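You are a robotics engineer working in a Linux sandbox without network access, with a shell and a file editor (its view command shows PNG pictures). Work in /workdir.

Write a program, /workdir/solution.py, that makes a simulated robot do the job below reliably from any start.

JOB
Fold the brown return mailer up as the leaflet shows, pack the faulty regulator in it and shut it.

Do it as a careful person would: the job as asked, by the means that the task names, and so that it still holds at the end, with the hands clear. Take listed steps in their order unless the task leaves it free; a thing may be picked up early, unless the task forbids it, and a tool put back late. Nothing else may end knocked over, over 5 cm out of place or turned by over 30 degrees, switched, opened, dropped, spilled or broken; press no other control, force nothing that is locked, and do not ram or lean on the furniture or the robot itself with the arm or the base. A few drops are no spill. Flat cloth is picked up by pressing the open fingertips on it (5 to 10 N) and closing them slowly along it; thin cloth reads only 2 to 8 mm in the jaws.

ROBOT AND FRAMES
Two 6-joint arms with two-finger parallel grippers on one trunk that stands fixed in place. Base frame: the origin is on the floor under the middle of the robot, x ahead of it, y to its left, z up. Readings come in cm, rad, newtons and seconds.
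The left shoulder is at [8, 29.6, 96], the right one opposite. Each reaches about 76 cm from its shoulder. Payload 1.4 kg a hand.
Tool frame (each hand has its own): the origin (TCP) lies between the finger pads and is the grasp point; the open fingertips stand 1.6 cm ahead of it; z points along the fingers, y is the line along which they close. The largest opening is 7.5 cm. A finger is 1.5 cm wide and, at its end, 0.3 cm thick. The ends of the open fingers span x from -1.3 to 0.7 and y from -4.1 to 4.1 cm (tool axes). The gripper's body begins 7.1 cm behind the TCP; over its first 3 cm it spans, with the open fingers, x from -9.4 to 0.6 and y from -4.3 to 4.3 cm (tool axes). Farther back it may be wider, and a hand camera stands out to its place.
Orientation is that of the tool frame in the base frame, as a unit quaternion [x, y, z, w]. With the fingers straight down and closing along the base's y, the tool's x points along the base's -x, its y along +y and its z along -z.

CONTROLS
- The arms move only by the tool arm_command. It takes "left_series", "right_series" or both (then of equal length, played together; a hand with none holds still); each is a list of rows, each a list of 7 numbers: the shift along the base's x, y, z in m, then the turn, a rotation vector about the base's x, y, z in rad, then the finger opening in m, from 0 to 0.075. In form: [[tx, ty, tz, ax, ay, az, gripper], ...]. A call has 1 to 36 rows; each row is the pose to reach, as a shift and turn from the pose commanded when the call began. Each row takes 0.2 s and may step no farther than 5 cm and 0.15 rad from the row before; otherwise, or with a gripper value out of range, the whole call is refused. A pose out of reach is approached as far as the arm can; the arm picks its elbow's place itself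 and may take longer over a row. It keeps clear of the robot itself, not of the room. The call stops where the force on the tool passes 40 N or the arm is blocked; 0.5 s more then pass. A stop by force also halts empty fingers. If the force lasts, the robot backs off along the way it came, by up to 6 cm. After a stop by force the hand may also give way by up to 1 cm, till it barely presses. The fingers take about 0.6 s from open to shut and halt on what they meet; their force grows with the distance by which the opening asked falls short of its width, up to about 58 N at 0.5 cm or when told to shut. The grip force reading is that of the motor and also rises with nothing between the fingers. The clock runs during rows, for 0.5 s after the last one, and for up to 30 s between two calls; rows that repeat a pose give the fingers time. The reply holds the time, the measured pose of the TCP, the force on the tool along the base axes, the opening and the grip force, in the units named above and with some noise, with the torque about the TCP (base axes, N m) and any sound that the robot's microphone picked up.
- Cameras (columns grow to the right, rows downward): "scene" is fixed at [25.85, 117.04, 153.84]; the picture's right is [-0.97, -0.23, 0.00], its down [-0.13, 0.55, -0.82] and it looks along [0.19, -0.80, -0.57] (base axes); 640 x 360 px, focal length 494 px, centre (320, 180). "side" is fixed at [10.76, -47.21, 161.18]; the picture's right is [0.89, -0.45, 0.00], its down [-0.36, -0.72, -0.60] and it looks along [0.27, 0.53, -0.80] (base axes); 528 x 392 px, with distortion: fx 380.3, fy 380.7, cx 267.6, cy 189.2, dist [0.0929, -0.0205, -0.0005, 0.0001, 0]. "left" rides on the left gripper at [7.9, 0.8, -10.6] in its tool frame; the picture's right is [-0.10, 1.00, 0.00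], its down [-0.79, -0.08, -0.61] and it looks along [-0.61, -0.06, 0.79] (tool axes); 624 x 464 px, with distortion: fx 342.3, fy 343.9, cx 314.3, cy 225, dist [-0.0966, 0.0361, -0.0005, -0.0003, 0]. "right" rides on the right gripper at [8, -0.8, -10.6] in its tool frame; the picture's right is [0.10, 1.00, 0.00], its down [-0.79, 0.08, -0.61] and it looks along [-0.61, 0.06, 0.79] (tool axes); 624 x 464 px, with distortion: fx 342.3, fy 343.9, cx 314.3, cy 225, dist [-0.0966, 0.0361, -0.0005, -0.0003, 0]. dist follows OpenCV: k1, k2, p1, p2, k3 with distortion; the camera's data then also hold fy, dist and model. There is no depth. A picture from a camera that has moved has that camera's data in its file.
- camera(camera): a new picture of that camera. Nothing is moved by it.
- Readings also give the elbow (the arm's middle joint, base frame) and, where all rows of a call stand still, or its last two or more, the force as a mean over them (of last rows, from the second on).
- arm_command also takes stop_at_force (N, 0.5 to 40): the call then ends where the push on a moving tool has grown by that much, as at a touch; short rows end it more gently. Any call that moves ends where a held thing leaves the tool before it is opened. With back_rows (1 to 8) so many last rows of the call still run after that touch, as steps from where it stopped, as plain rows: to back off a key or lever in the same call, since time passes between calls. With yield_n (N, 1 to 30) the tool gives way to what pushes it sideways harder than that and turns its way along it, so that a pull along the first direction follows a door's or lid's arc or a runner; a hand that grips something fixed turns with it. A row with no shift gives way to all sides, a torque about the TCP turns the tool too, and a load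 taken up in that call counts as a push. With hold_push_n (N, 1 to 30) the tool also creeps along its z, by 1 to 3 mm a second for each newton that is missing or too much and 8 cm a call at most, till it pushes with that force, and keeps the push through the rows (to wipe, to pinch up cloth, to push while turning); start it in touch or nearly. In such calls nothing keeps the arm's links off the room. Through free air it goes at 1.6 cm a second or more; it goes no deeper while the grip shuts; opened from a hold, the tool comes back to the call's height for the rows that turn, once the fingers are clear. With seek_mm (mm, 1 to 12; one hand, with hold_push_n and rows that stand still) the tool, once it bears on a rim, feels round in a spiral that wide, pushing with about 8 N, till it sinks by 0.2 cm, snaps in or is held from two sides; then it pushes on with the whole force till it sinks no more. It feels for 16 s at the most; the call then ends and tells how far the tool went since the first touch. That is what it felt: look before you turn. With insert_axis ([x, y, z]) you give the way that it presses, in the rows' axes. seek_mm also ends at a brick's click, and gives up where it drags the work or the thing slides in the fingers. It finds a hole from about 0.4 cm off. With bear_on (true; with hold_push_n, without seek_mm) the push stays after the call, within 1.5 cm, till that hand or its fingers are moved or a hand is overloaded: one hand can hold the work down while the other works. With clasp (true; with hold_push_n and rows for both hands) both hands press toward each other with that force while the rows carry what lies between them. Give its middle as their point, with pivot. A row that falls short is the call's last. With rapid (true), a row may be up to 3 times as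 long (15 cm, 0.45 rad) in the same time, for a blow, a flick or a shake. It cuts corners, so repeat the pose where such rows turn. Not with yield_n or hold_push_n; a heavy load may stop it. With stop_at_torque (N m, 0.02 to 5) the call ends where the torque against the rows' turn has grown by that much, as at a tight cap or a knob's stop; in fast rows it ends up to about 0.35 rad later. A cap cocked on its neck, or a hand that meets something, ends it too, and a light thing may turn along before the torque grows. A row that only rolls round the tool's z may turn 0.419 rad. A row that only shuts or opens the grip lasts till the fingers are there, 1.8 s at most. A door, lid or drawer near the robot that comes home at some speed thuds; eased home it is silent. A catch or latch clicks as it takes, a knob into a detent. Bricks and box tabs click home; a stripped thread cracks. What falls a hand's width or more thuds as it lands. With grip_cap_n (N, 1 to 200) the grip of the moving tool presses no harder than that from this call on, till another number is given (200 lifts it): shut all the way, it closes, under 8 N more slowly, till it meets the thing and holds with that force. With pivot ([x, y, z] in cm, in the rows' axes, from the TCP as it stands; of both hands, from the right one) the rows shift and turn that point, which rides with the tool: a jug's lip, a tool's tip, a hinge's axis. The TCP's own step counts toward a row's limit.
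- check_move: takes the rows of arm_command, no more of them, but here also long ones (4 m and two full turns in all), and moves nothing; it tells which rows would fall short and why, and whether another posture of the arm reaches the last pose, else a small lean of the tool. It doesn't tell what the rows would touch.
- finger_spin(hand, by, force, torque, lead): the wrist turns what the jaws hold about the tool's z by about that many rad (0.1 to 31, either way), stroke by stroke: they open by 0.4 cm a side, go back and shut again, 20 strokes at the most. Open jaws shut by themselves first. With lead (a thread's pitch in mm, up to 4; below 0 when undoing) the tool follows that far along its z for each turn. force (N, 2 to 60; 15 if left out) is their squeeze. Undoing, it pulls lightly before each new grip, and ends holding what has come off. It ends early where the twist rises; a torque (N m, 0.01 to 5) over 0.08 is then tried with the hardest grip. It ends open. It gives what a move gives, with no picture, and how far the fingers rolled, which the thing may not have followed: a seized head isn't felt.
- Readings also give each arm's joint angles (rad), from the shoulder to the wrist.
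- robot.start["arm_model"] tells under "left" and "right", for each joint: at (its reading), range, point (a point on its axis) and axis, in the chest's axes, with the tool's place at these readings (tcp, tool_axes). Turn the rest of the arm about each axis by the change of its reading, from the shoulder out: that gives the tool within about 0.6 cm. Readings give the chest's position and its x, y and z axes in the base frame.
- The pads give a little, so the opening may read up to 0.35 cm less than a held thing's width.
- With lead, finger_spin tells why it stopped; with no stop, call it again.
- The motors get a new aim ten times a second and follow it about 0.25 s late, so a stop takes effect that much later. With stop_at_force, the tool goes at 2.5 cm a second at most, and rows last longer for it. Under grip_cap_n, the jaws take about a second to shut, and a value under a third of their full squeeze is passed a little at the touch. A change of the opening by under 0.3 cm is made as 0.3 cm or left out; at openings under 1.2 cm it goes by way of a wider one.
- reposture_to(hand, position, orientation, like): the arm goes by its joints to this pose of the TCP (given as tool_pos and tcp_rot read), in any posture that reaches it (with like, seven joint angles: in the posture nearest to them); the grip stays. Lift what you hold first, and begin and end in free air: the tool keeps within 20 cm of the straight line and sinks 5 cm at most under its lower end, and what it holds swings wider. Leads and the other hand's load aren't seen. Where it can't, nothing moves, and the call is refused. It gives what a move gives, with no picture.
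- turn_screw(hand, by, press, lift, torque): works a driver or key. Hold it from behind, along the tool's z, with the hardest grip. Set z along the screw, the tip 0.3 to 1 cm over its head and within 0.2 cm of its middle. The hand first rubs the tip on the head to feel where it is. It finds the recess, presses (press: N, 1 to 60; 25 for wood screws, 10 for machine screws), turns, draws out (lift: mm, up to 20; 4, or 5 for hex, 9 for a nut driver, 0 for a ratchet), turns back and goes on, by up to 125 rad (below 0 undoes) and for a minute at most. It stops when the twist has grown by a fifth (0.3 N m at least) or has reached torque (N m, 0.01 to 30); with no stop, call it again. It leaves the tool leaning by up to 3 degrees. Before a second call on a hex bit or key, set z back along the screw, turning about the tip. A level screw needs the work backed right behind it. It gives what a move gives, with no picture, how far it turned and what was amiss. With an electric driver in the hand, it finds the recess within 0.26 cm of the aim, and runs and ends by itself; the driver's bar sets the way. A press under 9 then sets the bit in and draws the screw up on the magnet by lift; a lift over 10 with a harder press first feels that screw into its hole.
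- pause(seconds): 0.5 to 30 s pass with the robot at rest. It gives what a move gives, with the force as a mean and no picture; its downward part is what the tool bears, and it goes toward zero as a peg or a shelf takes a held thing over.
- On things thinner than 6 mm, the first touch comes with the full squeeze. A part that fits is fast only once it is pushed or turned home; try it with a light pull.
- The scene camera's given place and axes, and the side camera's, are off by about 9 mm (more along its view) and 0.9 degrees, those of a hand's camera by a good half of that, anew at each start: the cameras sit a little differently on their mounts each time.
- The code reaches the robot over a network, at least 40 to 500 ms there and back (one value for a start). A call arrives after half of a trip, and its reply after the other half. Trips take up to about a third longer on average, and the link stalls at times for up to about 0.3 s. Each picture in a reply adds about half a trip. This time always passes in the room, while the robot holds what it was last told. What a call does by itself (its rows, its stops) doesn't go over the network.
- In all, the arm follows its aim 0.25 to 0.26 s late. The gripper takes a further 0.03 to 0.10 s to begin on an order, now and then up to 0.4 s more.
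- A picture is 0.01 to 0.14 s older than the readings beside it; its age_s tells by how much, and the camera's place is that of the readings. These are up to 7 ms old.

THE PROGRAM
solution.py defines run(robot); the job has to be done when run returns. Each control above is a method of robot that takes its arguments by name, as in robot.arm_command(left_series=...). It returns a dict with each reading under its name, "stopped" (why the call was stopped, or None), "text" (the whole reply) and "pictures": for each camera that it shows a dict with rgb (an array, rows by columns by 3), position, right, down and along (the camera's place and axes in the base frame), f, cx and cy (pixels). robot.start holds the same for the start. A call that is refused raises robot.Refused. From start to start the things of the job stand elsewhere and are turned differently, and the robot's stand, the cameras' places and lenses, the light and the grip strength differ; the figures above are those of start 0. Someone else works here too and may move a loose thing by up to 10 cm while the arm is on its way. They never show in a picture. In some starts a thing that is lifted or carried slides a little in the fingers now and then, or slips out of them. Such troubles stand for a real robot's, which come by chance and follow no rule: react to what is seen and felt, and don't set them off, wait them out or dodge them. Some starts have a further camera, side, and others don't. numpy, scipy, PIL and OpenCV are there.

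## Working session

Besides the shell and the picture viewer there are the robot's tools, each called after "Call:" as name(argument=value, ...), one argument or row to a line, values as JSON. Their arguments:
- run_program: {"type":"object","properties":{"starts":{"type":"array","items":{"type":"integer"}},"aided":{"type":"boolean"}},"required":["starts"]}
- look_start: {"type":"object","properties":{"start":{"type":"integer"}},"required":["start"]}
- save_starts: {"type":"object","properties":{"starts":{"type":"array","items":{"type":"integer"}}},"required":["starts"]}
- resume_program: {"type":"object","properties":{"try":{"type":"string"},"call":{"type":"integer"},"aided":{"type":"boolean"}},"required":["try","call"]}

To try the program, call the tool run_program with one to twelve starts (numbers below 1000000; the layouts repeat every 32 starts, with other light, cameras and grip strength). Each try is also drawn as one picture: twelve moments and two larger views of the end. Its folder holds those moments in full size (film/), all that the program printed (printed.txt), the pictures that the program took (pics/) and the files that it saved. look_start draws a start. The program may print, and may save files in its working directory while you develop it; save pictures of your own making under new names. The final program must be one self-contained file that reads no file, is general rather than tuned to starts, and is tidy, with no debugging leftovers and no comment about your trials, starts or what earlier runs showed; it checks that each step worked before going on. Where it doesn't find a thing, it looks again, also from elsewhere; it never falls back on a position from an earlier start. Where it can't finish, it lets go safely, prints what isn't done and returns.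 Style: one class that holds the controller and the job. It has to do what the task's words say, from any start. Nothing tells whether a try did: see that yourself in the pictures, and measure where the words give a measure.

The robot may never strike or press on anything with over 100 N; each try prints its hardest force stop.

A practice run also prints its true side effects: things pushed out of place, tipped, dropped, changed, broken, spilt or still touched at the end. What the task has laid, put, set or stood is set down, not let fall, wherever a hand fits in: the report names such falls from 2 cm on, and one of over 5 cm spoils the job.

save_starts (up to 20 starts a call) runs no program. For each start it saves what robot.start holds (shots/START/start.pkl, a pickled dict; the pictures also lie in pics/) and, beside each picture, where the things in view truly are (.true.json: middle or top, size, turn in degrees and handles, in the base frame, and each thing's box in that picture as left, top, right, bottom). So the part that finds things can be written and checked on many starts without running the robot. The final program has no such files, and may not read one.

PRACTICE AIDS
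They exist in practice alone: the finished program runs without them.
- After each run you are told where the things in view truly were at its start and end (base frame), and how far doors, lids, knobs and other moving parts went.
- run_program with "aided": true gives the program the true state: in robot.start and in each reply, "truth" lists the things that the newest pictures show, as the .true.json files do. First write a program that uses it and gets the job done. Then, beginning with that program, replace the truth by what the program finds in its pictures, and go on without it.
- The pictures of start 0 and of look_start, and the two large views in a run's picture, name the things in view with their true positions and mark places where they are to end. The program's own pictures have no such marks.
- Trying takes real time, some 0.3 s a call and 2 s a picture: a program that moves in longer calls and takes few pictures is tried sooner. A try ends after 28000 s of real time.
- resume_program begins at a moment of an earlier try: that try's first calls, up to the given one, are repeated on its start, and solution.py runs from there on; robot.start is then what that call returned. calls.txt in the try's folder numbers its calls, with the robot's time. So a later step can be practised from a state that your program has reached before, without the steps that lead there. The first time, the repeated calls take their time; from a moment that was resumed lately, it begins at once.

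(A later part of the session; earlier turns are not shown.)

```bash
cd /workdir; cat src/job.py
```

```text
SIDE = {'L': -1, 'R': 1}
WORKER = {'L': 'left', 'R': 'right'}
ATTEMPTS = 4
# Corners of the two shut fingertips.
BLADE = np.array([(-1.5, -0.45, 0.3), (-1.5, 0.45, 0.3), (0.6, -0.45, 0.3), (0.6, 0.45, 0.3), (0.6, 0, 1.6), (-0.8, 0, 1.6)])
OUTLINE = RIM_POINT[~RIM_FOLD][::3, :2]
STAND_SCALE = np.array([1, 1, 15.])
TRAY_HALF, CLEAR_DEPTH = np.array([8, 6.5]), 41
# Swing, pitch, roll and distance of the views that tell how an arm misreads itself.
CALIBRATION_VIEWS = ((0, 10, 0, 36), (35, 15, 15, 26), (-35, 20, -20, 24), (0, 35, 0, 24))
SEARCH_PLACES = ((48, -20), (48, 0), (48, 24), (56, -34), (38, -34), (48, 42), (60, 10))


def finger(side, opening):
    """The end of the pad on this side of the tool."""
    return TIP + (0, side * opening / 2, 0)


def backed_off(pose, by):
    return pose._replace(place=pose.place - by * pose.turn[:, 2], push=np.zeros(3))


def shifted(pose, *by):
    return pose._replace(place=pose.place + by)


def change_of(begin, end):
    """From one stand (x, y, turn) to another, turning the shorter way."""
    return np.r_[end[:2] - begin[:2], rad(wrap(deg(end[2] - begin[2])))]


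class Job:
    # ---- the job

    def do_job(self):
        try:
            self.achieve('finding the blank and the regulator', self.survey)
            self.achieve('laying the blank out', self.lay_out)
            self.achieve('measuring the arms against the blank', lambda: self.calibrate(CALIBRATION_VIEWS))
            self.fold('tuck', 11, 9, self.peel_tuck)
            self.fold('back', 80, 70, self.fold_back_wall)
            self.fold('front', 48, 42, self.raise_front_wall)
            for side in 'RL':
                for wall in ('front', 'back'):
                    self.fold(wall + 'ear' + side, 80, 65, self.fold_ear, wall, side)
            for side in 'RL':
                self.clicks = 0
                self.achieve('rolling in a side wall', lambda: self.roll_in(side), lambda: self.locked(side),
                             ['outer' + side, 'top' + side, 'inner' + side])
            self.achieve('packing the regulator', self.pack, self.packed)
            self.fold('tuck', 58, 50, self.fold_tuck)
            for side in 'RL':
                self.fold('wing' + side, 25, 20, self.start_wing, side)
                self.fold('wing' + side, 86, 78, self.fold_wing, side)
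            self.fold('lid', 85, 82, self.shut_lid)
            print('The regulator is packed and the mailer is shut.')
        except Unfinished as task:
            print(f'Not done: {task}, and all that comes after it.')
        self.withdraw()

    def achieve(self, task, work, done=None, creases=()):
        """Work until it is done; after a hitch, get clear and take stock of the mailer and of these creases."""
        upset = False
        print('==', self.stage, task, self.n)  # DEV
        for self.attempt in range(ATTEMPTS):
            try:
                if upset:
                    self.withdraw()
                    self.find_mailer(creases)
                    upset = False
                self.before = self.x.copy()
                if not (done and done()):
                    work()
                if not done or done():
                    return
                print('   not yet', task, [round(self.angle(name)) for name in creases])  # DEV
            except (Hitch, self.robot.Refused) as hitch:
                print(f'Trouble while {task}: {hitch}')
                self.trouble()  # DEV
                upset = True
        raise Unfinished(task)

    def fold(self, name, wanted, least, work, *arguments):
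        """Work a crease until it rests at the wanted angle; with each attempt a smaller one will do."""
        self.achieve(f'folding the crease "{name}"', lambda: work(*arguments),
                     lambda: self.angle(name) >= np.interp(self.attempt, [0, ATTEMPTS - 1], [wanted, least]), [name])

    def withdraw(self):
        """Let go of everything and park both hands."""
        for hand in sorted(HANDS, key=lambda hand: hand == self.holder):
            for step in (self.release, self.park):
                try:
                    step(hand)
                except (Hitch, self.robot.Refused) as hitch:
                    print(f'Trouble while withdrawing the {hand} hand: {hitch}')

    # ---- the mailer's frame: x along the floor, y toward the lid, z up from the table

    def angle(self, name):
        return deg(self.x[crease(name)])

    def locked(self, side):
        return 'outer' + side in self.fixed

    def panel(self, name, **angles):
        """Turn and shift from the flat blank to a panel in the mailer's frame, if these creases stood so."""
        x = self.x.copy()
        x[POSE] = 0, 0, CARD / 2, 0, 0, 0
        for panel, angle in angles.items():
            x[crease(panel)] = rad(angle)
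        R, t = panel_frames(x)
        return R[PANEL[name]], t[PANEL[name]]

    def on_panel(self, name, point, **angles):
        R, t = self.panel(name, **angles)
        return R @ point + t

    def placed(self, poses, stand=None):
        """Poses from the mailer's frame into the base frame."""
        x, y, yaw = self.x[STAND] if stand is None else stand
        frame = rotv(yaw * UP)
        return [pose._replace(place=vec(x, y, TABLE) + frame @ pose.place, turn=frame @ pose.turn, push=frame @ pose.push)
                for pose in poses]

    def at(self, *point):
        return vec(*self.x[:2], TABLE) + rotv(self.x[5] * UP) @ point

    def off(self, stand):
        return np.linalg.norm(change_of(self.x[STAND], stand) * STAND_SCALE)

    # ---- finding things

    def survey(self):
        pics = [self.develop(camera, pic) for camera, pic in self.reply['pictures'].items()] if self.attempt == 0 else []
        if pics:
            stand, score = max((self.search(pic, vec(46, 15, 0), 20, 180) for pic in pics), key=lambda found: found[1])
            print('  start', stand * (1, 1, 57.3), score)  # DEV
            self.expect(STAND, stand, (4, 4, rad(8)))
            for pic in pics:
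                self.note_table_edge(pic)
        self.find_mailer()
        self.calibrate(CALIBRATION_VIEWS[:3])
        self.find_regulator()
        self.tray = self.regulator
        corners = stood(self.tray, TRAY_HALF * lattice([-1, 1], [-1, 1]))
        self.obstacles['tray'] = vec(*corners.min(0), TABLE), vec(*corners.max(0), TABLE + 1.4)
        self.obstacles['back of the table'] = vec(self.edge + CLEAR_DEPTH + 3, -60, TABLE), vec(150, 60, TABLE + 26)
        self.park('right')

    def find_mailer(self, creases=()):
        """Look for the mailer, first where it was and then all over the table; these creases may or may not have been folded."""
        cases = [{name: deg(x[crease(name)]) for name in creases} for x in (self.x, self.before)][:1 + bool(creases)]
        for place in [self.at(0, 4, 0)[:2], *SEARCH_PLACES]:
            for hand in HANDS[::1 if place[1] > 0 else -1]:
                try:
                    pic = self.look_from_afar(hand, vec(*place, TABLE + 2), 38)
                except Hitch:
                    continue
                found = any(self.update(pic, guesses, *around) for around in ((14, 40), (24, 180)) for guesses in cases)
                self.compare(hand, cases[0])  # DEV
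                self.park(hand)
                if found:
                    return
        raise Hitch('the mailer is not to be seen')

    def calibrate(self, views):
        for hand in HANDS:
            for swing, pitch, roll, distance in views:
                try:
                    pic = self.look_from_afar(hand, self.at(0, 3, 0), distance, swing, pitch, roll)
                except Hitch:
                    continue
                self.seat_camera(hand, pic)
                if self.update(pic, {}, 12, 24, touched=False):
                    self.note_table_edge(pic)
                self.compare(hand, {})  # DEV
            self.park(hand)

    def find_regulator(self):
        """Look for the regulator, first where it was and then all over the table, and again from close above."""
        for place in ([] if self.regulator is None else [self.regulator[:2]]) + list(SEARCH_PLACES):
            hand = 'right' if place[1] < 30 else 'left'
            try:
                pic = self.look_from_afar(hand, vec(*place, TABLE + 2), 36)
                self.note_table_edge(pic)
                found = self.find_label(pic)
                if found is not None:
                    found = self.find_label(self.look_from_afar(hand, vec(*found[:2], LABEL_HEIGHT), 22, pitch=-8))
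            except Hitch:
                continue
            if found is not None:
                self.regulator = found
                self.obstacles['regulator'] = vec(*found[:2] - 4, TABLE), vec(*found[:2] + 4, TABLE + 3.8)
                self.compare_regulator()  # DEV
                return
        raise Hitch('the regulator is not to be seen')

    def overview(self, hand, target=(0, 2, 5), **guesses):
        found = self.update(self.look_from_afar(hand, self.at(*target), 32), guesses, 6, 16)
        self.compare(hand, guesses)  # DEV
        if not found:
            raise Hitch('the mailer is not as expected')

    # ---- common moves

    def approach(self, hand, make, moving=None, pinch=False, **options):
        """Go to the first of the poses and look, again if the mailer has moved; give the commands for the rest."""
        for _ in range(3):
            stand = self.x[STAND]
            self.travel(hand, self.plan(hand, self.placed(make()), moving, pinch)[0], **options)
            self.look(hand)
            if self.off(stand) < 1.5:
                return self.plan(hand, self.placed(make()), moving, pinch)[1:]
        raise Hitch('the mailer keeps moving')

    def park(self, hand):
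        place, heading = (vec(30, 48, 96), 30) if hand == 'left' else (vec(30, -42, 97), -15)
        if np.linalg.norm(self.read(hand)[0] - place) > 4:
            self.travel(hand, (place, down(heading, 15), None))

    def lift_off(self, hand, by=7):
        """Take a pressing hand off the card, opening it so that nothing clings to the fingertips."""
        (p, R), opening = self.read(hand), max(self.opening[hand], 2)
        self.move(hand, (p + 0.3 * UP, R, None), *[(p + 1.6 * UP, R, opening)] * 3, (p + 1.6 * UP - by * R[:, 2], R, opening), step=1.5)

    def release(self, hand):
        """Open the fingers a little and draw them back, if they are at the work."""
        (p, R), width = self.read(hand), self.reply[hand + '_width']
        if self.clearance(hand, self.joints(hand)[None], width)[0] < 2:
            opening = min(max(width + 1.5, 3.2), 7.5)
            self.move(hand, (p, R, None), *[(p, R, opening)] * 3, (p - 8 * R[:, 2], R, opening), step=2, grip_cap_n=200)
        if hand == self.holder:
            self.holder = None
            self.look(hand, front=90 if any(map(self.locked, SIDE)) else 62)

    # ---- where the work is done

    def room(self, stands, points):
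        """For each stand, how far these points of the flat blank keep from the tray and from the back of the table."""
        places = stood(stands, points)
        beyond = np.abs((places - self.tray[:2]) @ rotv(self.tray[2] * UP)[:2, :2]) - TRAY_HALF
        tray = np.linalg.norm(np.maximum(beyond, 0), axis=-1) + np.minimum(beyond.max(-1), 0)
        return np.minimum(tray, self.edge + CLEAR_DEPTH - places[..., 0]).min(-1)

    def first_stand(self):
        """Where the long walls are raised: the lid to the left."""
        y = np.arange(15, 30)
        stands = np.c_[np.full(len(y), max(np.clip(self.edge + 17, 38, 43), self.edge + 10)), y, rad(y - 12)]
        return stands[np.minimum(self.room(stands, OUTLINE), 5).argmax()]

    def second_stand(self):
        """Where the rest is done: the front wall toward the robot, as near the middle as the tray allows."""
        y = np.arange(11, 30)
        x = np.maximum(np.interp(y, [12, 24], [42, 39.5]), self.edge + 7.5)
        stands = np.c_[x, y, rad(-84 - 1.3 * (x - 42))]
        if self.locked('R'):
            room = self.room(stands, OUTLINE[(OUTLINE[:, 1] < 10) & (OUTLINE[:, 0] < 12)])
        else:
            room = self.room(np.linspace(self.first_stand(), stands, 8), OUTLINE[OUTLINE[:, 1] < 6]).min(0)
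        return stands[np.minimum(room, 1.5).argmax()]

    def lay_out(self, within=2.2):
        goal = self.first_stand()
        print('  goal', goal, self.second_stand(), 'edge', self.edge)  # DEV
        for _ in range(16):
            if self.off(goal) < within + self.attempt:
                return
            self.drag(self.next_stroke(goal))
        raise Hitch('the blank does not follow')

    def next_stroke(self, goal):
        """The first leg of the shortest way to the goal that keeps the blank on the table, within reach and clear of things."""
        start = self.x[STAND]
        short = change_of(start, goal)
        changes = np.array([short, short - (0, 0, np.sign(short[2]) * 2 * np.pi)])
        way, share, x, y = lattice([0, 1], np.linspace(0, 1, 5), np.arange(-12, 13, 3), np.arange(-12, 13, 3)).T
        whole = changes[way.astype(int)]
        first = whole * share[:, None] + np.c_[x, y, 0 * x]
        stands = start + np.concatenate([np.linspace(0, first, 8), np.linspace(first, whole, 8)])
        middles = stood(stands, np.array([[0, 4.5]]))[..., 0, :]
        faults = (np.maximum(2 - self.room(stands, OUTLINE), 0) + np.maximum(self.edge + 10 - middles[..., 0], 0)
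                  + np.maximum(np.linalg.norm(middles - (8, 0), axis=-1) - 46, 0) * 0.2)
        lengths = np.linalg.norm(np.array([first, whole - first]) * STAND_SCALE, axis=-1)
        cost = 0.98 * lengths[0] + lengths[1] + 8 * (faults.reshape(2, 8, -1).mean(1) * lengths).sum(0) / 10
        return first[np.where((lengths[0] > 2.5) | (lengths[1] < 0.01), cost, np.inf).argmin()]

    def pressing_pose(self, hand, place, height=0.0, force=0.0):
        """Shut fingers on the flat card, leaning the more the farther it is from the shoulder."""
        out = place - self.arm[hand]['point'][0, :2]
        pitch = np.interp(np.linalg.norm(out), [42, 50, 58], [12, 20, 30])
        return Pose(vec(*place, TABLE + CARD + height), down(deg(np.arctan2(out[1], out[0])), pitch),
                    point=vec(0.6, 0, 1.6), push=-force * UP)

    def finger_paths(self, change):
        """The share of this change that one stroke can make, and the path of each hand's fingertip."""
        stand, spots = self.x[STAND], lattice(np.arange(-20, 21, 1.5), np.arange(-10, 27, 1.5))
        spots = spots[inland(spots) > 1.6]
        for share in (1.4, 1.2, 1, 0.8, 0.65, 0.5, 0.4, 0.3, 0.2, 0.1):
            paths = stood(stand + np.outer(np.linspace(0, share, 10), change), spots)
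            slipped = stood(stand + np.outer(np.linspace(0, share, 10), change) / 2, spots)
            slipped = (slipped - stand[:2]) @ rotv(stand[2] * UP)[:2, :2]
            usable = (inland(slipped).min(0) > 1.2) & (paths[..., 0].min(0) > self.edge + 2)
< truncated lines 303-526 >
...:
        """Nudge the back wall upright, with one finger behind the lid's wing."""
        hand, s = WORKER[side], SIDE[side]

        def pose(a, behind=0.0):
            place = self.on_panel('wing' + side, (s * 8.8, 16, -CARD / 2 - behind), back=a)
            return Pose(place, down(90 + s * 90, 60), 6.0, finger(-s, 6.0))

        def poses():
            begin, end = pose(self.angle('back'), 2), pose(88, 2)
            return [backed_off(begin, 8), begin, pose(self.angle('back')), pose(95), end, backed_off(end, 8)]
        way = self.approach(hand, poses, 'back')
        self.move(hand, *way[:-2], step=1.5)
        self.wait(5)
        self.move(hand, *way[-2:], step=2)
        self.expect(crease('back'), rad(90), rad(2))

    def roll_in(self, side):
        """Get under a side, raise it, roll its inner wall over the ears and stroke that down till the tabs click."""
        hand, holder, s = WORKER[side], other_hand(WORKER[side]), SIDE[side]
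        outer, top, inner = (name + side for name in ('outer', 'top', 'inner'))

        def pose(a, bend, opening=0.0, force=3.0, behind=0.0, reach=3.0):
            R, t = self.panel(inner, **{outer: a, top: max(bend - 20, 0) / 2, inner: bend - max(bend - 20, 0) / 2})
            place = R @ (s * (15.305 + reach), -1.3, -CARD / 2 - behind) + t
            lean = np.interp(a + bend, [50, 110, 180, 225], [48, 22, 18, 0])
            return Pose(np.maximum(place, (-99, -99, 1.2)), down(90, 24, s * lean), opening, finger(s, opening), force * R[:, 2])

        def behind_outer(a, behind=0.0):
            place = self.on_panel(outer, (s * 12.8, -1.3, -CARD / 2 - behind), **{outer: a})
            return Pose(np.maximum(place, (-99, -99, 1.2)), down(90, 24, s * 45), 6.0, finger(-s, 6.0))

        def astride(opening, height, force=0.0):
            return Pose(vec(s * (9.45 - opening / 2), -1.3, height), down(90, 24, 0), opening, push=-force * UP)

        def poses():
            rest, bend = self.angle(outer), max(self.angle(top) + self.angle(inner), 0)
            if bend > 70:
                way = [shifted(behind_outer(rest, 1), 2 * s, 0, 6), behind_outer(rest, 1), *map(behind_outer, np.linspace(rest, 90, 6))]
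            else:
                begin = Pose(self.on_panel(inner, (s * 22, -1.3, 0)) * (1, 1, 0) + 1.2 * UP, down(90, 24, s * 48))
                way = [shifted(begin, 0, 0, 4), begin, shifted(begin, -s * 2.7, 0, 0)]
                way += [pose(a, bend + 7 * min(a / 15, 1), np.interp(a, [50, 90], [0, 3]), 1.5,
                             np.interp(a, [0, 30], [1.5, 0.3]), np.interp(a, [20, 60], [4, 3])) for a in np.linspace(np.clip(rest, 12, 85), 90, 15)]
            way += [pose(90, b, np.interp(b, [20, 60], [3, 4.2]), 4, 0.2, np.interp(b, [90, 135], [3, 3.8]))
                    for b in np.linspace(np.clip(bend + 10, 35, 120), 135, 11)]
            way += [astride(*step) for step in ((3.7, 2.2), (3.2, 1.5), (2.7, 1.1), (2.3, 1.1), (1.9, 1.2), (1.5, 1.3), (0.8, 1.3))]
            return way + [astride(1.5, 3), astride(0.8, 3), astride(0.8, 3, 10), astride(0.8, 1.1, 14)]
        self.hold_front(holder)
        if not self.fixed:
            self.square_back_wall(side)
        *way, raised, pinch, press, slide = self.approach(hand, poses, outer)
        if self.angle(outer) < 15:
            held = *self.aim[holder], None
            self.go({holder: [self.tipped(holder, (-s * 9.3, 0, 0), (0, -s, 0), 7.5)], hand: [way.pop(0)]}, step=1)
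            self.move(hand, way.pop(0), step=1)
            self.move(holder, held, step=0.5)
        self.move(hand, *way[:-6])
        self.wait(20)
        self.peek(hand)  # DEV
        self.move(hand, *way[-6:], way[-1], way[-1])
        self.peek(hand)  # DEV
        for name in (outer, top, inner):
            self.expect(crease(name), rad(90), rad(3))
        for opening in (0.8, 0.7, 0.9, 0.75):
            if self.clicks >= 2:
                break
            self.move(hand, (*self.read(hand), 1.5), (None, None, 1.5), raised, *[(*pinch[:2], opening)] * 4)
            self.peek(hand)  # DEV
            self.move(hand, *[(*command[:2], opening) for command in (press, slide, slide)], step=0.2)
            self.peek(hand)  # DEV
        self.release(hand)
        if not self.clicks:
            return self.overview(hand, (s * 8, 0, 3), **{outer: 53, top: 55, inner: 65})
        self.press_ridge(side)
        if self.clicks >= 2 - self.attempt // 2:
            self.fixed += [outer, top, inner, 'frontear' + side, 'backear' + side]

    def press_ridge(self, side):
        """Press a side wall home, so that its top is flat for the lid to lie on."""
        hand, touch = WORKER[side], Pose(vec(SIDE[side] * 8.75, 0, 5.6), down(90, 24, 0), push=-3 * UP)
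        poses = [backed_off(touch, 5), backed_off(touch, 1), touch, touch, *[touch._replace(push=-(18 + 3 * self.attempt) * UP)] * 3]
        self.move(hand, *self.approach(hand, lambda: poses, 'outer' + side), step=0.6)
        self.wait(10)
        self.peek(hand)  # DEV
        self.lift_off(hand)

    # ---- packing

    def regulator_in_mailer(self):
        x, y, turn = change_of(self.x[STAND], self.regulator)
        return np.r_[vec(x, y) @ rotv(self.x[5] * UP)[:2, :2], wrap(2 * deg(turn)) / 2]

    def packed(self):
        return (np.abs(self.regulator_in_mailer() - (0, 0.4, 0)) < (1.8, 1.9, 35)).all()

    def regulator_grips(self, hand):
        """Poses for taking the regulator across its round body and for setting it down, chosen for their reach."""
        def rating(grips):
            take, put = grips
            poses = [take, backed_off(take, 6), *self.placed([put, shifted(put, 0, -1, 6.5)])]
            q, margin = self.inverse(hand, np.array([p.place - p.turn @ TIP for p in poses]), np.array([p.turn for p in poses]))
            return min(margin.min(), 0.3) + 0.15 * min(self.clearance(hand, q[2:], 6.5, FINGER_ENDS).min(), 1) - abs(put.turn[0, 1]) / 10
        return max(((Pose(vec(*self.regulator[:2], TABLE + 1.3), down(deg(self.regulator[2]) + turned + skew, pitch), 7.5),
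                     Pose(vec(0, -0.3, 1.17), down(180 + skew, pitch)))
                    for turned, skew, pitch in lattice([0, 180], [-25, -12, 0, 12, 25], [20, 30, 40])), key=rating)

    def pack(self, hand='right'):
        self.park(other_hand(hand))
        self.overview(hand)
        self.find_regulator()
        if self.packed():
            return
        for _ in range(3):
            take, put = self.regulator_grips(hand)
            self.travel(hand, self.plan(hand, [shifted(take, 0, 0, 8)], None, True)[0])
            found = self.find_label(self.picture(hand))
            print('   label', found, self.regulator)  # DEV
            if found is not None and np.linalg.norm(found[:2] - self.regulator[:2]) < 1.2:
                break
            self.find_regulator()
        else:
            raise Hitch('the regulator keeps moving')
        del self.obstacles['regulator']
        over = shifted(put, 0, -1, 6.5)
        outside = [over._replace(place=vec(17, -1.3, height)) for height in (4.3, 7.7)] + [over]
        inside = (np.abs(self.regulator_in_mailer()[:2]) < (9, 5.6)).all()
        poses = [shifted(take, 0, 0, height) for height in (3, 0)] + [shifted(take, 0, 0, 1 if inside else 3)._replace(opening=0)]
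        poses += self.placed(([] if inside else outside) + [shifted(put, 0, 0, 2), put._replace(push=-4 * UP), over])
        near, at, *way, laid, clear = self.plan(hand, poses, None, True)
        self.move(hand, near, at, at, step=1.5)
        self.move(hand, *[(None, None, 0)] * 4)
        print('   grip', self.reply[hand + '_width'])  # DEV
        if not 4.5 < self.reply[hand + '_width'] < 5.6:
            raise Hitch('the fingers did not take the regulator by its body')
        self.move(hand, *way, carrying=True, step=2.5, turn=0.1)
        self.peek(hand)  # DEV
        self.move(hand, laid, laid, step=0.6, carrying=True)
        p, R = self.read(hand)
        self.move(hand, *[(p, R, 6.6)] * 4, (p + 2 * UP, R, 6.6), (*clear[:2], 6.6), step=1.5)
        self.regulator = self.x[STAND]
        self.find_regulator()
        del self.obstacles['regulator']

    # ---- the lid

    def flap_grip(self, side, name, point, pitch, a, out=0.0, opening=0.0):
        """One of the lid's flaps between the fingers, which come from the side."""
        s, (R, t) = SIDE[side], self.panel(name, **{name: a})
        turn = R @ self.panel(name, back=90, lid=0, **{name: 0})[0].T @ down(90 + s * 90, pitch)
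        return backed_off(Pose(R @ (s * point[0], point[1], 0) + t, turn, opening), out)

    def fold_tuck(self, side='R', turned=84):
        """Turn the flap in a pinch as far as the wrist goes, then press it on with the outer finger."""
        hand, s, peak = WORKER[side], SIDE[side], 122 + 4 * self.attempt

        def grip(*where):
            return self.flap_grip(side, 'tuck', (4.5, 24.7), 80, *where)

        def press(a, opening=3.2, force=0.0):
            R, t = self.panel('tuck', tuck=a)
            return Pose(R @ (s * 5.5, 24.8, -CARD / 2) + t, grip(turned).turn, opening, vec(0.7, -s * opening / 2, 0.6), force * R[:, 2])

        def poses():
            rest = min(self.angle('tuck'), turned)
            way = [grip(rest, out, opening) for out, opening in ((8, 4), (4, 4), (0, 4), (0, 0), (0, 0), (0, 0))]
            way += [grip(a)._replace(push=vec(0, 2, -2)) for a in np.linspace(rest + 8, turned, 8)]
            way += [press(turned + 2 * opening, opening, 8) for opening in np.linspace(1.2, 3.2, 5)]
            way += [press(a, force=8) for a in np.linspace(turned + 12, peak, 6)]
            return way + [press(108, force=5), press(90, force=3), press(60), backed_off(press(60), 6)]
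        self.hold_front(other_hand(hand), 45)
        way = self.approach(hand, poses, 'lid', True)
        self.move(hand, *way[:5], step=2)
        self.check_pinch(hand)
        self.move(hand, *way[5:-4], step=2)
        self.insist(hand, *self.placed([press(peak)]))
        self.wait(8)
        self.peek(hand)  # DEV
        self.move(hand, *way[-4:], step=2)
        self.look(hand, tuck=68, lid=self.angle('lid'))

    def start_wing(self, side, peak=72):
        hand, name = WORKER[side], 'wing' + side

        def grip(*where):
            return self.flap_grip(side, name, (10.0, 16.6), 60, *where)

        def poses():
            rest = max(self.angle(name), 15)
            way = [grip(rest, out, opening) for out, opening in ((8, 4.5), (4, 4.5), (0, 4.5), (0, 0), (0, 0), (0, 0))]
            way += [grip(a) for a in np.r_[np.linspace(rest, peak, 8), np.linspace(peak, 38, 5)]]
            return way + [grip(38, 0, 3)] * 3 + [grip(38, 6, 3)]
        self.hold_front(other_hand(hand), 35)
        way = self.approach(hand, poses, 'lid', True)
        self.move(hand, *way[:5], step=2)
        self.check_pinch(hand)
        self.move(hand, *way[5:], step=2)
        self.look(hand, **{name: 35}, lid=self.angle('lid'))

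    def fold_wing(self, side):
        """Slide the open fingers over wing and lid from the side, so that one finger backs the lid."""
        hand, s, name, peak = WORKER[side], SIDE[side], 'wing' + side, 148 + 4 * self.attempt
        turn = down(90 + s * 90, 70)

        def pose(a, behind=0.0, slack=0.0, force=0.0):
            R, t = self.panel(name, **{name: a})
            lid, origin = self.panel('lid')
            place = R @ (s * np.interp(a, [95, 125], [11.1, 11.7]), 16.0, -CARD / 2 - behind) + t
            opening = min((place - origin) @ lid[:, 2] + CARD / 2 + slack, 7.5)
            return Pose(place, turn, opening, vec(0.3, s * opening / 2, 1.6), force * R[:, 2] * (1, a < 90, 1))

        def poses():
            rest = self.angle(name)
            begin, end = pose(rest, 0.8, 2.5), pose(75, 0, 1.5)
            way = [backed_off(begin, 5), begin]
            way += [pose(a, 0, np.interp(a, [45, 90, 105, 135], [2, 1.2, 1.1, 0]), np.interp(a - rest, [0, 35], [2, 6]))
                    for a in np.linspace(rest, peak, 24)]
            return way + [pose(130, 0, 0.4), pose(105, 0, 1), end, backed_off(end, 6)]
        self.hold_front(other_hand(hand), 35)
        way = self.approach(hand, poses, 'lid')
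        self.move(hand, *way[:-4])
        self.wait(10)
        self.peek(hand)  # DEV
        self.move(hand, *way[-4:])
        self.overview(hand, (s * 6, 3, 10), **{name: 90}, lid=self.angle('lid'))

    def back_stop(self, side):
        """Set the fingers on the table behind the mailer, to keep it from sliding."""
        hand, s = WORKER[side], SIDE[side]
        touch = Pose(vec(s * 5.5, 6.5, 0), down(90 + s * 5, 3, s * 48), push=-4 * UP)
        away = shifted(touch, 0, 1, 1)._replace(push=0 * UP)
        way = self.approach(hand, lambda: [backed_off(away, 8), away, touch, touch, touch._replace(push=-22 * UP)], 'back')
        self.move(hand, *way, step=1)

    def shut_lid(self, side='L', x=4.5):
        """Swing the lid down, one finger on it and the other guiding the tuck in behind the front wall."""
        hand, s = WORKER[side], SIDE[side]

        def pose(lid, tuck, lean, slack=0.0, above=0.0):
            turn = down(90 + s * 90, 20, -s * lean)
            R, t = self.panel('lid', lid=lid)
            front, closing = self.on_panel('tuck', (x, 25.1, -CARD / 2), lid=lid, tuck=tuck), -s * turn[:, 1]
            opening = min(((R @ (x, 21.92, -CARD / 2) + t - front) @ R[:, 2]) / (closing @ R[:, 2]) + slack, 7.5)
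            return Pose(front + above * UP, turn, opening, finger(s, opening))

        def on_lid(a, lean, force):
            return Pose(self.on_panel('lid', (x, 19.6, -CARD / 2), lid=a), down(90 + s * 90, 20, -s * lean), 5.0, finger(-s, 5.0), -force * UP)

        def poses():
            lid, tuck = self.angle('lid'), self.angle('tuck')
            way = [pose(lid, tuck, 0, 1.5, 4), pose(lid, tuck, 0, 1.5), pose(lid + 3, 82, 0, 1.2), pose(lid + 6, 92, 0, 0.8)]
            way += [pose(a, np.interp(a, [6, 30, 55, 67, 74], [92, 102, 113, 113, 106]), np.interp(a, [0, 30, 67], [0, 5, 38]),
                         np.interp(a, [6, 20], [0.8, 0])) for a in np.linspace(lid + 10, 74, 17)]
            if lid > 66:
                way = [shifted(on_lid(lid, 30, 0), 0, 0, 5)]
            return way + [on_lid(*step) for step in ((75, 30, 2), (78, 20, 4), (82, 10, 5), (86, 3, 6), (90, 0, 8), (91, 0, 12))]
        self.withdraw()
        self.back_stop('R' if side == 'L' else 'L')
        way = self.approach(hand, poses, 'lid')
        self.move(hand, *way[:-9], step=1.5); self.peek(hand); self.move(hand, *way[-9:-6], step=1.5); self.peek(hand); way = way[-6:]  # DEV
        self.move(hand, *way, step=1.5)
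        self.wait(10)
        self.peek(hand)  # DEV
        self.expect(crease('lid'), rad(90), rad(3))
        self.expect(crease('tuck'), rad(90), rad(1))
        for each in (hand, other_hand(hand)):
            self.lift_off(each)
        self.park(other_hand(hand))
        self.wait(10)
        self.overview(hand, lid=90)
```

```bash
cd /workdir; sed -n 300,530p src/job.py
```

```text
            slipped = stood(stand + np.outer(np.linspace(0, share, 10), change) / 2, spots)
            slipped = (slipped - stand[:2]) @ rotv(stand[2] * UP)[:2, :2]
            usable = (inland(slipped).min(0) > 1.2) & (paths[..., 0].min(0) > self.edge + 2)
            reach = [np.linalg.norm(paths - self.arm[hand]['point'][0, :2], axis=-1) for hand in HANDS]
            left, right = (np.flatnonzero(usable & (far.max(0) < 57) & (far.min(0) > 27)) for far in reach)
            apart = np.linalg.norm(spots[left, None] - spots[right], axis=-1)
            abreast = (paths[..., 1][:, left, None] - paths[..., 1][:, None, right]).min(0)
            score = np.minimum(apart, 24) + 0.2 * np.minimum(abreast, 20) - 0.1 * (reach[0].max(0)[left, None] + reach[1].max(0)[right])
            score[(apart < 17) | (abreast < 10)] = -np.inf
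            if score.size and np.isfinite(score.max()):
                i, j = np.unravel_index(score.argmax(), score.shape)
                return change * share, {'left': paths[:, left[i]], 'right': paths[:, right[j]]}
        middle = self.at(0, 4.5, 0)[:2]
        change = np.r_[5 * unit((self.edge + 10, 10) - middle), 0]
        return change, {'left' if middle[1] > 0 else 'right': np.linspace(middle, middle + change[:2], 10)}

    def drag(self, change, force=7):
        """One stroke with fingertips pressed on the blank, which follows about two thirds of the way."""
        stand, (change, paths), ways = self.x[STAND], self.finger_paths(change), {}
        print('  drag', change * (1, 1, 57.3), *(path[0] for path in paths.values()))  # DEV
        for hand in HANDS:
            self.park(hand) if hand not in paths or self.clearance(hand, self.joints(hand)[None], 7.5)[0] < 30 else None
        for hand, path in paths.items():
            poses = [self.pressing_pose(hand, path[0], height, push) for height, push in ((5, 0), (0.8, 0), (0, 4), (0, force))]
            poses += [self.pressing_pose(hand, place, 0, force) for place in path[1:]]
            above, *ways[hand] = self.plan(hand, poses + [self.pressing_pose(hand, path[-1], height) for height in (0.8, 5)], 'floor')
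            self.travel(hand, above)
        self.look(hand)
        if self.off(stand) > 1.5:
            return
        self.go({hand: way[:-2] for hand, way in ways.items()}, step=1.5)
        self.go({hand: [way[-2], *[(*way[-2][:2], 2)] * 3, (*way[-1][:2], 2)] for hand, way in ways.items()}, step=2)
        self.expect(STAND, stand + 0.67 * change, (2, 2, rad(8)))
        for hand in HANDS:
            self.park(hand)
        self.overview('left', (0, 4, 0))

    # ---- front and back walls

    def peel_tuck(self, hand='left', upto=48):
        """Pin the lid just inside the crease with one finger and curl the flap up with the other."""
        squeeze, press = 12 + self.attempt, -25 * UP

        def pose(roll, opening, height=0.0, push=0 * UP, span=5.7):
            return Pose(vec(-3, 20.92, CARD + height), down(0, 12, roll), opening, vec(0.5, -span / 2 - 0.1, 1.6), push)
        poses = [pose(-3, 6.6, 3, span=6.6), pose(-3.5, 6.6, 0, -5 * UP, 6.6), pose(-3.5, 6.6, 0, press)]
        poses += [pose(roll, 4.3, 0, press - (0, (squeeze - 9) * (roll >= 0), 0)) for roll in np.r_[-3.5, 0, 2, 4, np.linspace(8, upto, 8)]]
        poses += [pose(upto, 7.5, 0, -5 * UP, 7.5), pose(upto, 7.5, 1, span=7.5), pose(upto / 2, 7.5, 7, span=7.5)]
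        self.lay_out(6)
        touch, pin, pinch, *way = self.approach(hand, lambda: poses, 'tuck', grip_cap_n=squeeze)
        self.move(hand, touch, touch, pin, step=0.6)
        self.move(hand, *[pinch] * 6)
        self.move(hand, *way[:-3], *[way[-4]] * 8)
        self.peek(hand)  # DEV
        self.move(hand, *way[-3:], step=1.5, grip_cap_n=200)
        self.look(hand, tuck=self.angle('tuck') + 18)

    def pin_floor(self, hand, place, turn, force=18):
        touch = Pose(vec(*place, CARD), turn, push=-4 * UP)
        above, *way = self.approach(hand, lambda: [backed_off(touch, 8), backed_off(touch, 1), touch, touch, touch._replace(push=-force * UP)])
        self.move(hand, above, step=2)
        self.move(hand, *way, step=0.6)

    def fold_back_wall(self):
        """Get under the tuck, swing lid and wall up and over, and keep them there while the crease sets."""
        worker, holder = HANDS

        def pose(a, y=10.1, lean=55, force=0.0):
            panel = 'tuck' if y > 21.92 else 'lid' if y > 10.965 else 'back'
            R, t = self.panel(panel, back=a, lid=min(a, np.interp(y, [11, 24], [0, 12])))
            return Pose(R @ (-3, y, -np.interp(a, [120, 170], [0.5, 0.2])) + t, down(0, 15, -lean), push=force * R[:, 2])

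        def poses():
            rest = self.angle('back')
            way = [pose(a, 5.645 + np.interp(a, [0, 40, 65, 115], [19.6, 18.3, 18, 4.5]), np.interp(a, [50, 70, 110, 150], [45, 55, 50, 30]),
                        np.interp(a, [60, 115, 150], [0, 5, 10])) for a in np.arange(6, 157, 5) if a > min(rest, 90) - 12]
            if rest < 15:
                edge = self.on_panel('tuck', (-3, 26.6, 0))[1]
                way[:0] = [Pose(vec(-3, edge + ahead, height), down(0, 15, -45)) for ahead, height in ((3, 5), (1.2, 1.3), (-0.3, 0.5))]
            else:
                way[:0] = [shifted(way[0], 0, 5, 0)]
            way += [pose(a, lean=lean) for a, lean in ((148, 33), (138, 39), (125, 45), (110, 52), (95, 55), (80, 55))]
            return way + [Pose(vec(-3, 14, 6), down(0, 15, -55))]
        if self.angle('back') < 15:
            self.lay_out(6)
        self.approach(worker, poses, 'back')
        stand = self.x[STAND]
        self.pin_floor(holder, (-1, -4), down(0, 20, 55))
        if self.off(stand) > 2:
            raise Hitch('the mailer has moved')
        way = self.plan(worker, self.placed(poses()), 'back')[1:]
        self.move(worker, *way[:-7])
        self.wait(25)
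        self.peek(worker)  # DEV
        self.move(worker, *way[-7:])
        self.expect(crease('back'), rad(89), rad(5))
        self.lift_off(holder)
        self.park(holder)
        self.overview(worker, (0, 3, 8), back=89, lid=0, tuck=self.angle('tuck'), backearL=-30, backearR=-30)

    def front_grip(self, hand, a, pitch, reach=2.0, opening=0.0, press=0.0):
        """The front wall between the fingers, the hand leaning to its own side."""
        s = -1 if hand == 'left' else 1
        R, t = self.panel('front', front=a)
        turn = R @ self.panel('front', front=90)[0].T @ down(90 + s * 90, pitch)
        return Pose(R @ (s * 3.5, -5.645 - reach, 0) + t, turn, opening, push=-press * UP)

    def check_pinch(self, hand):
        print('   pinch', self.reply[hand + '_width'])  # DEV
        if not 0.08 < self.reply[hand + '_width'] < 0.6:
            raise Hitch('the fingers did not take the card')

    def carried(self, pose, goal):
        """The poses by which a hand that holds the mailer so lifts it to another stand."""
        change = change_of(self.x[STAND], goal)
        change[:2] = change[:2] @ rotv(self.x[5] * UP)[:2, :2]
        lifted = [self.placed([shifted(pose, 0, 0, 0.8)], share * change)[0] for share in np.linspace(0, 1, 14)]
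        return [shifted(pose, 0, 0, -TABLE) for pose in lifted + self.placed([pose], change)]

    def hold_tuck(self, hand):
        """Pinch the top of the upright lid, and take the mailer back to its first stand if it has strayed."""
        goal = self.first_stand()

        def poses():
            way = [self.flap_grip('L', 'tuck', (2, 24), 15, self.angle('tuck'), out, opening)
                   for out, opening in ((8, 5), (4, 5), (0, 5), (0, 0), (0, 0), (0, 0))]
            return way + (self.carried(way[-1], goal) if self.off(goal) > 3.5 else [])
        way = self.approach(hand, poses, 'floor', True)
        self.move(hand, *way[:5], step=1.5)
        self.check_pinch(hand)
        if way[5:]:
            self.expect(STAND, goal, (0.7, 0.7, rad(3)))
            self.move(hand, *way[5:], step=1.5, turn=0.08, carrying=True)

    def tipped(self, holder, pivot, axis, angle, lift=0.3):
        """The holder's command that tips the mailer about this line on the table."""
        (p, R), turn = self.aim[holder], rotv(rad(angle) * rotv(self.x[5] * UP) @ axis)
        return self.at(*pivot) + turn @ (p - self.at(*pivot)) + lift * UP, turn @ R, None

    def raise_front_wall(self):
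        """Tip the mailer back by its lid, slide one finger under the front wall, pinch that and turn it past upright."""
        holder, hand = HANDS

        def pose(a, reach=2.3, opening=0.0, press=0.0):
            return self.front_grip('left', a, 32, reach, opening, press)

        def poses():
            pinch = pose(40)
            low = pinch._replace(place=vec(-3.5, -8.6, 1.0), opening=6.5, point=finger(-1, 6.5))
            way = [shifted(low, 0, -4.5, 4), shifted(low, 0, -4, 0.2), low]
            way += [Pose(low.place + (pinch.place - low.place) * k, low.turn, 6.5 * (1 - k), finger(-1, 6.5 * (1 - k))) for k in np.linspace(0.2, 1, 5)]
            way += [pinch] * 3 + [pose(a, press=5) for a in np.linspace(45, 98, 9)]
            return way + [pose(a) for a in (90, 75, 60)] + [pose(60, opening=3.5)] * 3 + [pose(60, 9, 3.5)]
        self.hold_tuck(holder)
        outside, under, *way = self.approach(hand, poses, 'front', True)
        held = *self.aim[holder], None
        self.go({holder: [self.tipped(holder, (0, 5.8, 0), (-1, 0, 0), (26 + 2 * self.attempt) * (self.angle('front') < 20), 0.6)], hand: [outside]}, step=1)
        self.move(hand, under, step=1)
        self.peek(hand)  # DEV
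        self.move(holder, held, step=1)
        self.release(holder)
        self.move(hand, *way[:-16], step=1.5)
        self.check_pinch(hand)
        self.park(holder)
        self.move(hand, *way[-16:-7], step=1.5)
        self.wait(12)
        self.peek(hand)  # DEV
        self.move(hand, *way[-7:], step=1.5)
        self.look(hand, front=57)

    def hold_front(self, hand, pitch=25):
        """Pinch the front wall, set it upright and press the mailer on the table at its second stand."""
        if self.holder == hand:
            return
        self.release(other_hand(hand))
        self.park(other_hand(hand))
        goal = self.second_stand()

        def poses():
            rest, wide = max(self.angle('front'), 62), np.interp(self.angle('front'), [45, 58, 85], [5.2, 4, 3.2])
            way = [self.front_grip(hand, rest, pitch, *grip) for grip in ((10, wide), (6, wide), (2, wide), (2, 0), (2, 0), (2, 0))]
            way += [self.front_grip(hand, a, pitch, press=press) for a, press in zip(np.linspace(rest, 91, 5), np.linspace(4, 14, 5))]
            if self.off(goal) < 3:
                return way
            moved = self.carried(self.front_grip(hand, 91, pitch), goal)
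            return way[:-2] + moved + [moved[-1]._replace(push=way[-1].push)]
        way = self.approach(hand, poses, 'front' if self.off(goal) < 3 else 'floor', True)
        self.move(hand, *way[:5], step=1.5)
        self.check_pinch(hand)
        self.holder = hand
        if self.off(goal) >= 3:
            self.expect(STAND, goal, (0.7, 0.7, rad(3)))
        self.expect(crease('front'), rad(91), rad(2))
        self.move(hand, *way[5:], step=1.5, turn=0.08, carrying=True)
        self.overview(other_hand(hand))

    # ---- ears and side walls

    def fold_ear(self, wall, side):
        hand, s, name = WORKER[side], SIDE[side], wall + 'ear' + side

        def pose(a, behind=0.0):
            R, t = self.panel(name, **{name: a})
            if wall == 'front':
                turn = down(90, 20, s * np.interp(a, [30, 120], [40, 30]))
            else:
                turn = down(90 - s * np.interp(a, [0, 90], [0, 25]), np.interp(a, [-30, 20, 110, 145], [5, 5, 3, 15]), s * 54)
            offset = ((BLADE - TIP) @ turn.T @ R[:, 2]).max() + CARD / 2 + behind
            return Pose(R @ (s * 12.7, -7.7 if wall == 'front' else 7.7, -offset) + t, turn, push=2 * R[:, 2])

        def poses():
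            rest = self.angle(name)
            begin, end = pose(rest, 1.5), pose(70)
            if wall == 'back' and rest < 20:
                begin = pose(rest)._replace(place=self.on_panel(name, (s * 14.1, 7.7, 0)) + (-1.5 * s, 2, 0))
                rest = max(rest, 0)
            way = map(pose, np.linspace(rest, 152 + 3 * self.attempt, 14))
            return [backed_off(begin, 4), begin, *way, pose(115), pose(90), end, backed_off(end, 6)]
        self.hold_front(other_hand(hand))
        way = self.approach(hand, poses, name)
        self.move(hand, *way[:-4])
        self.wait(8)
        self.peek(hand)  # DEV
        self.move(hand, *way[-4:])
        self.look(hand, **{name: 90}, **({'back': self.angle('back')} if wall == 'back' else {}))

    def square_back_wall(self, side):
        """Nudge the back wall upright, with one finger behind the lid's wing."""
        hand, s = WORKER[side], SIDE[side]

        def pose(a, behind=0.0):
```

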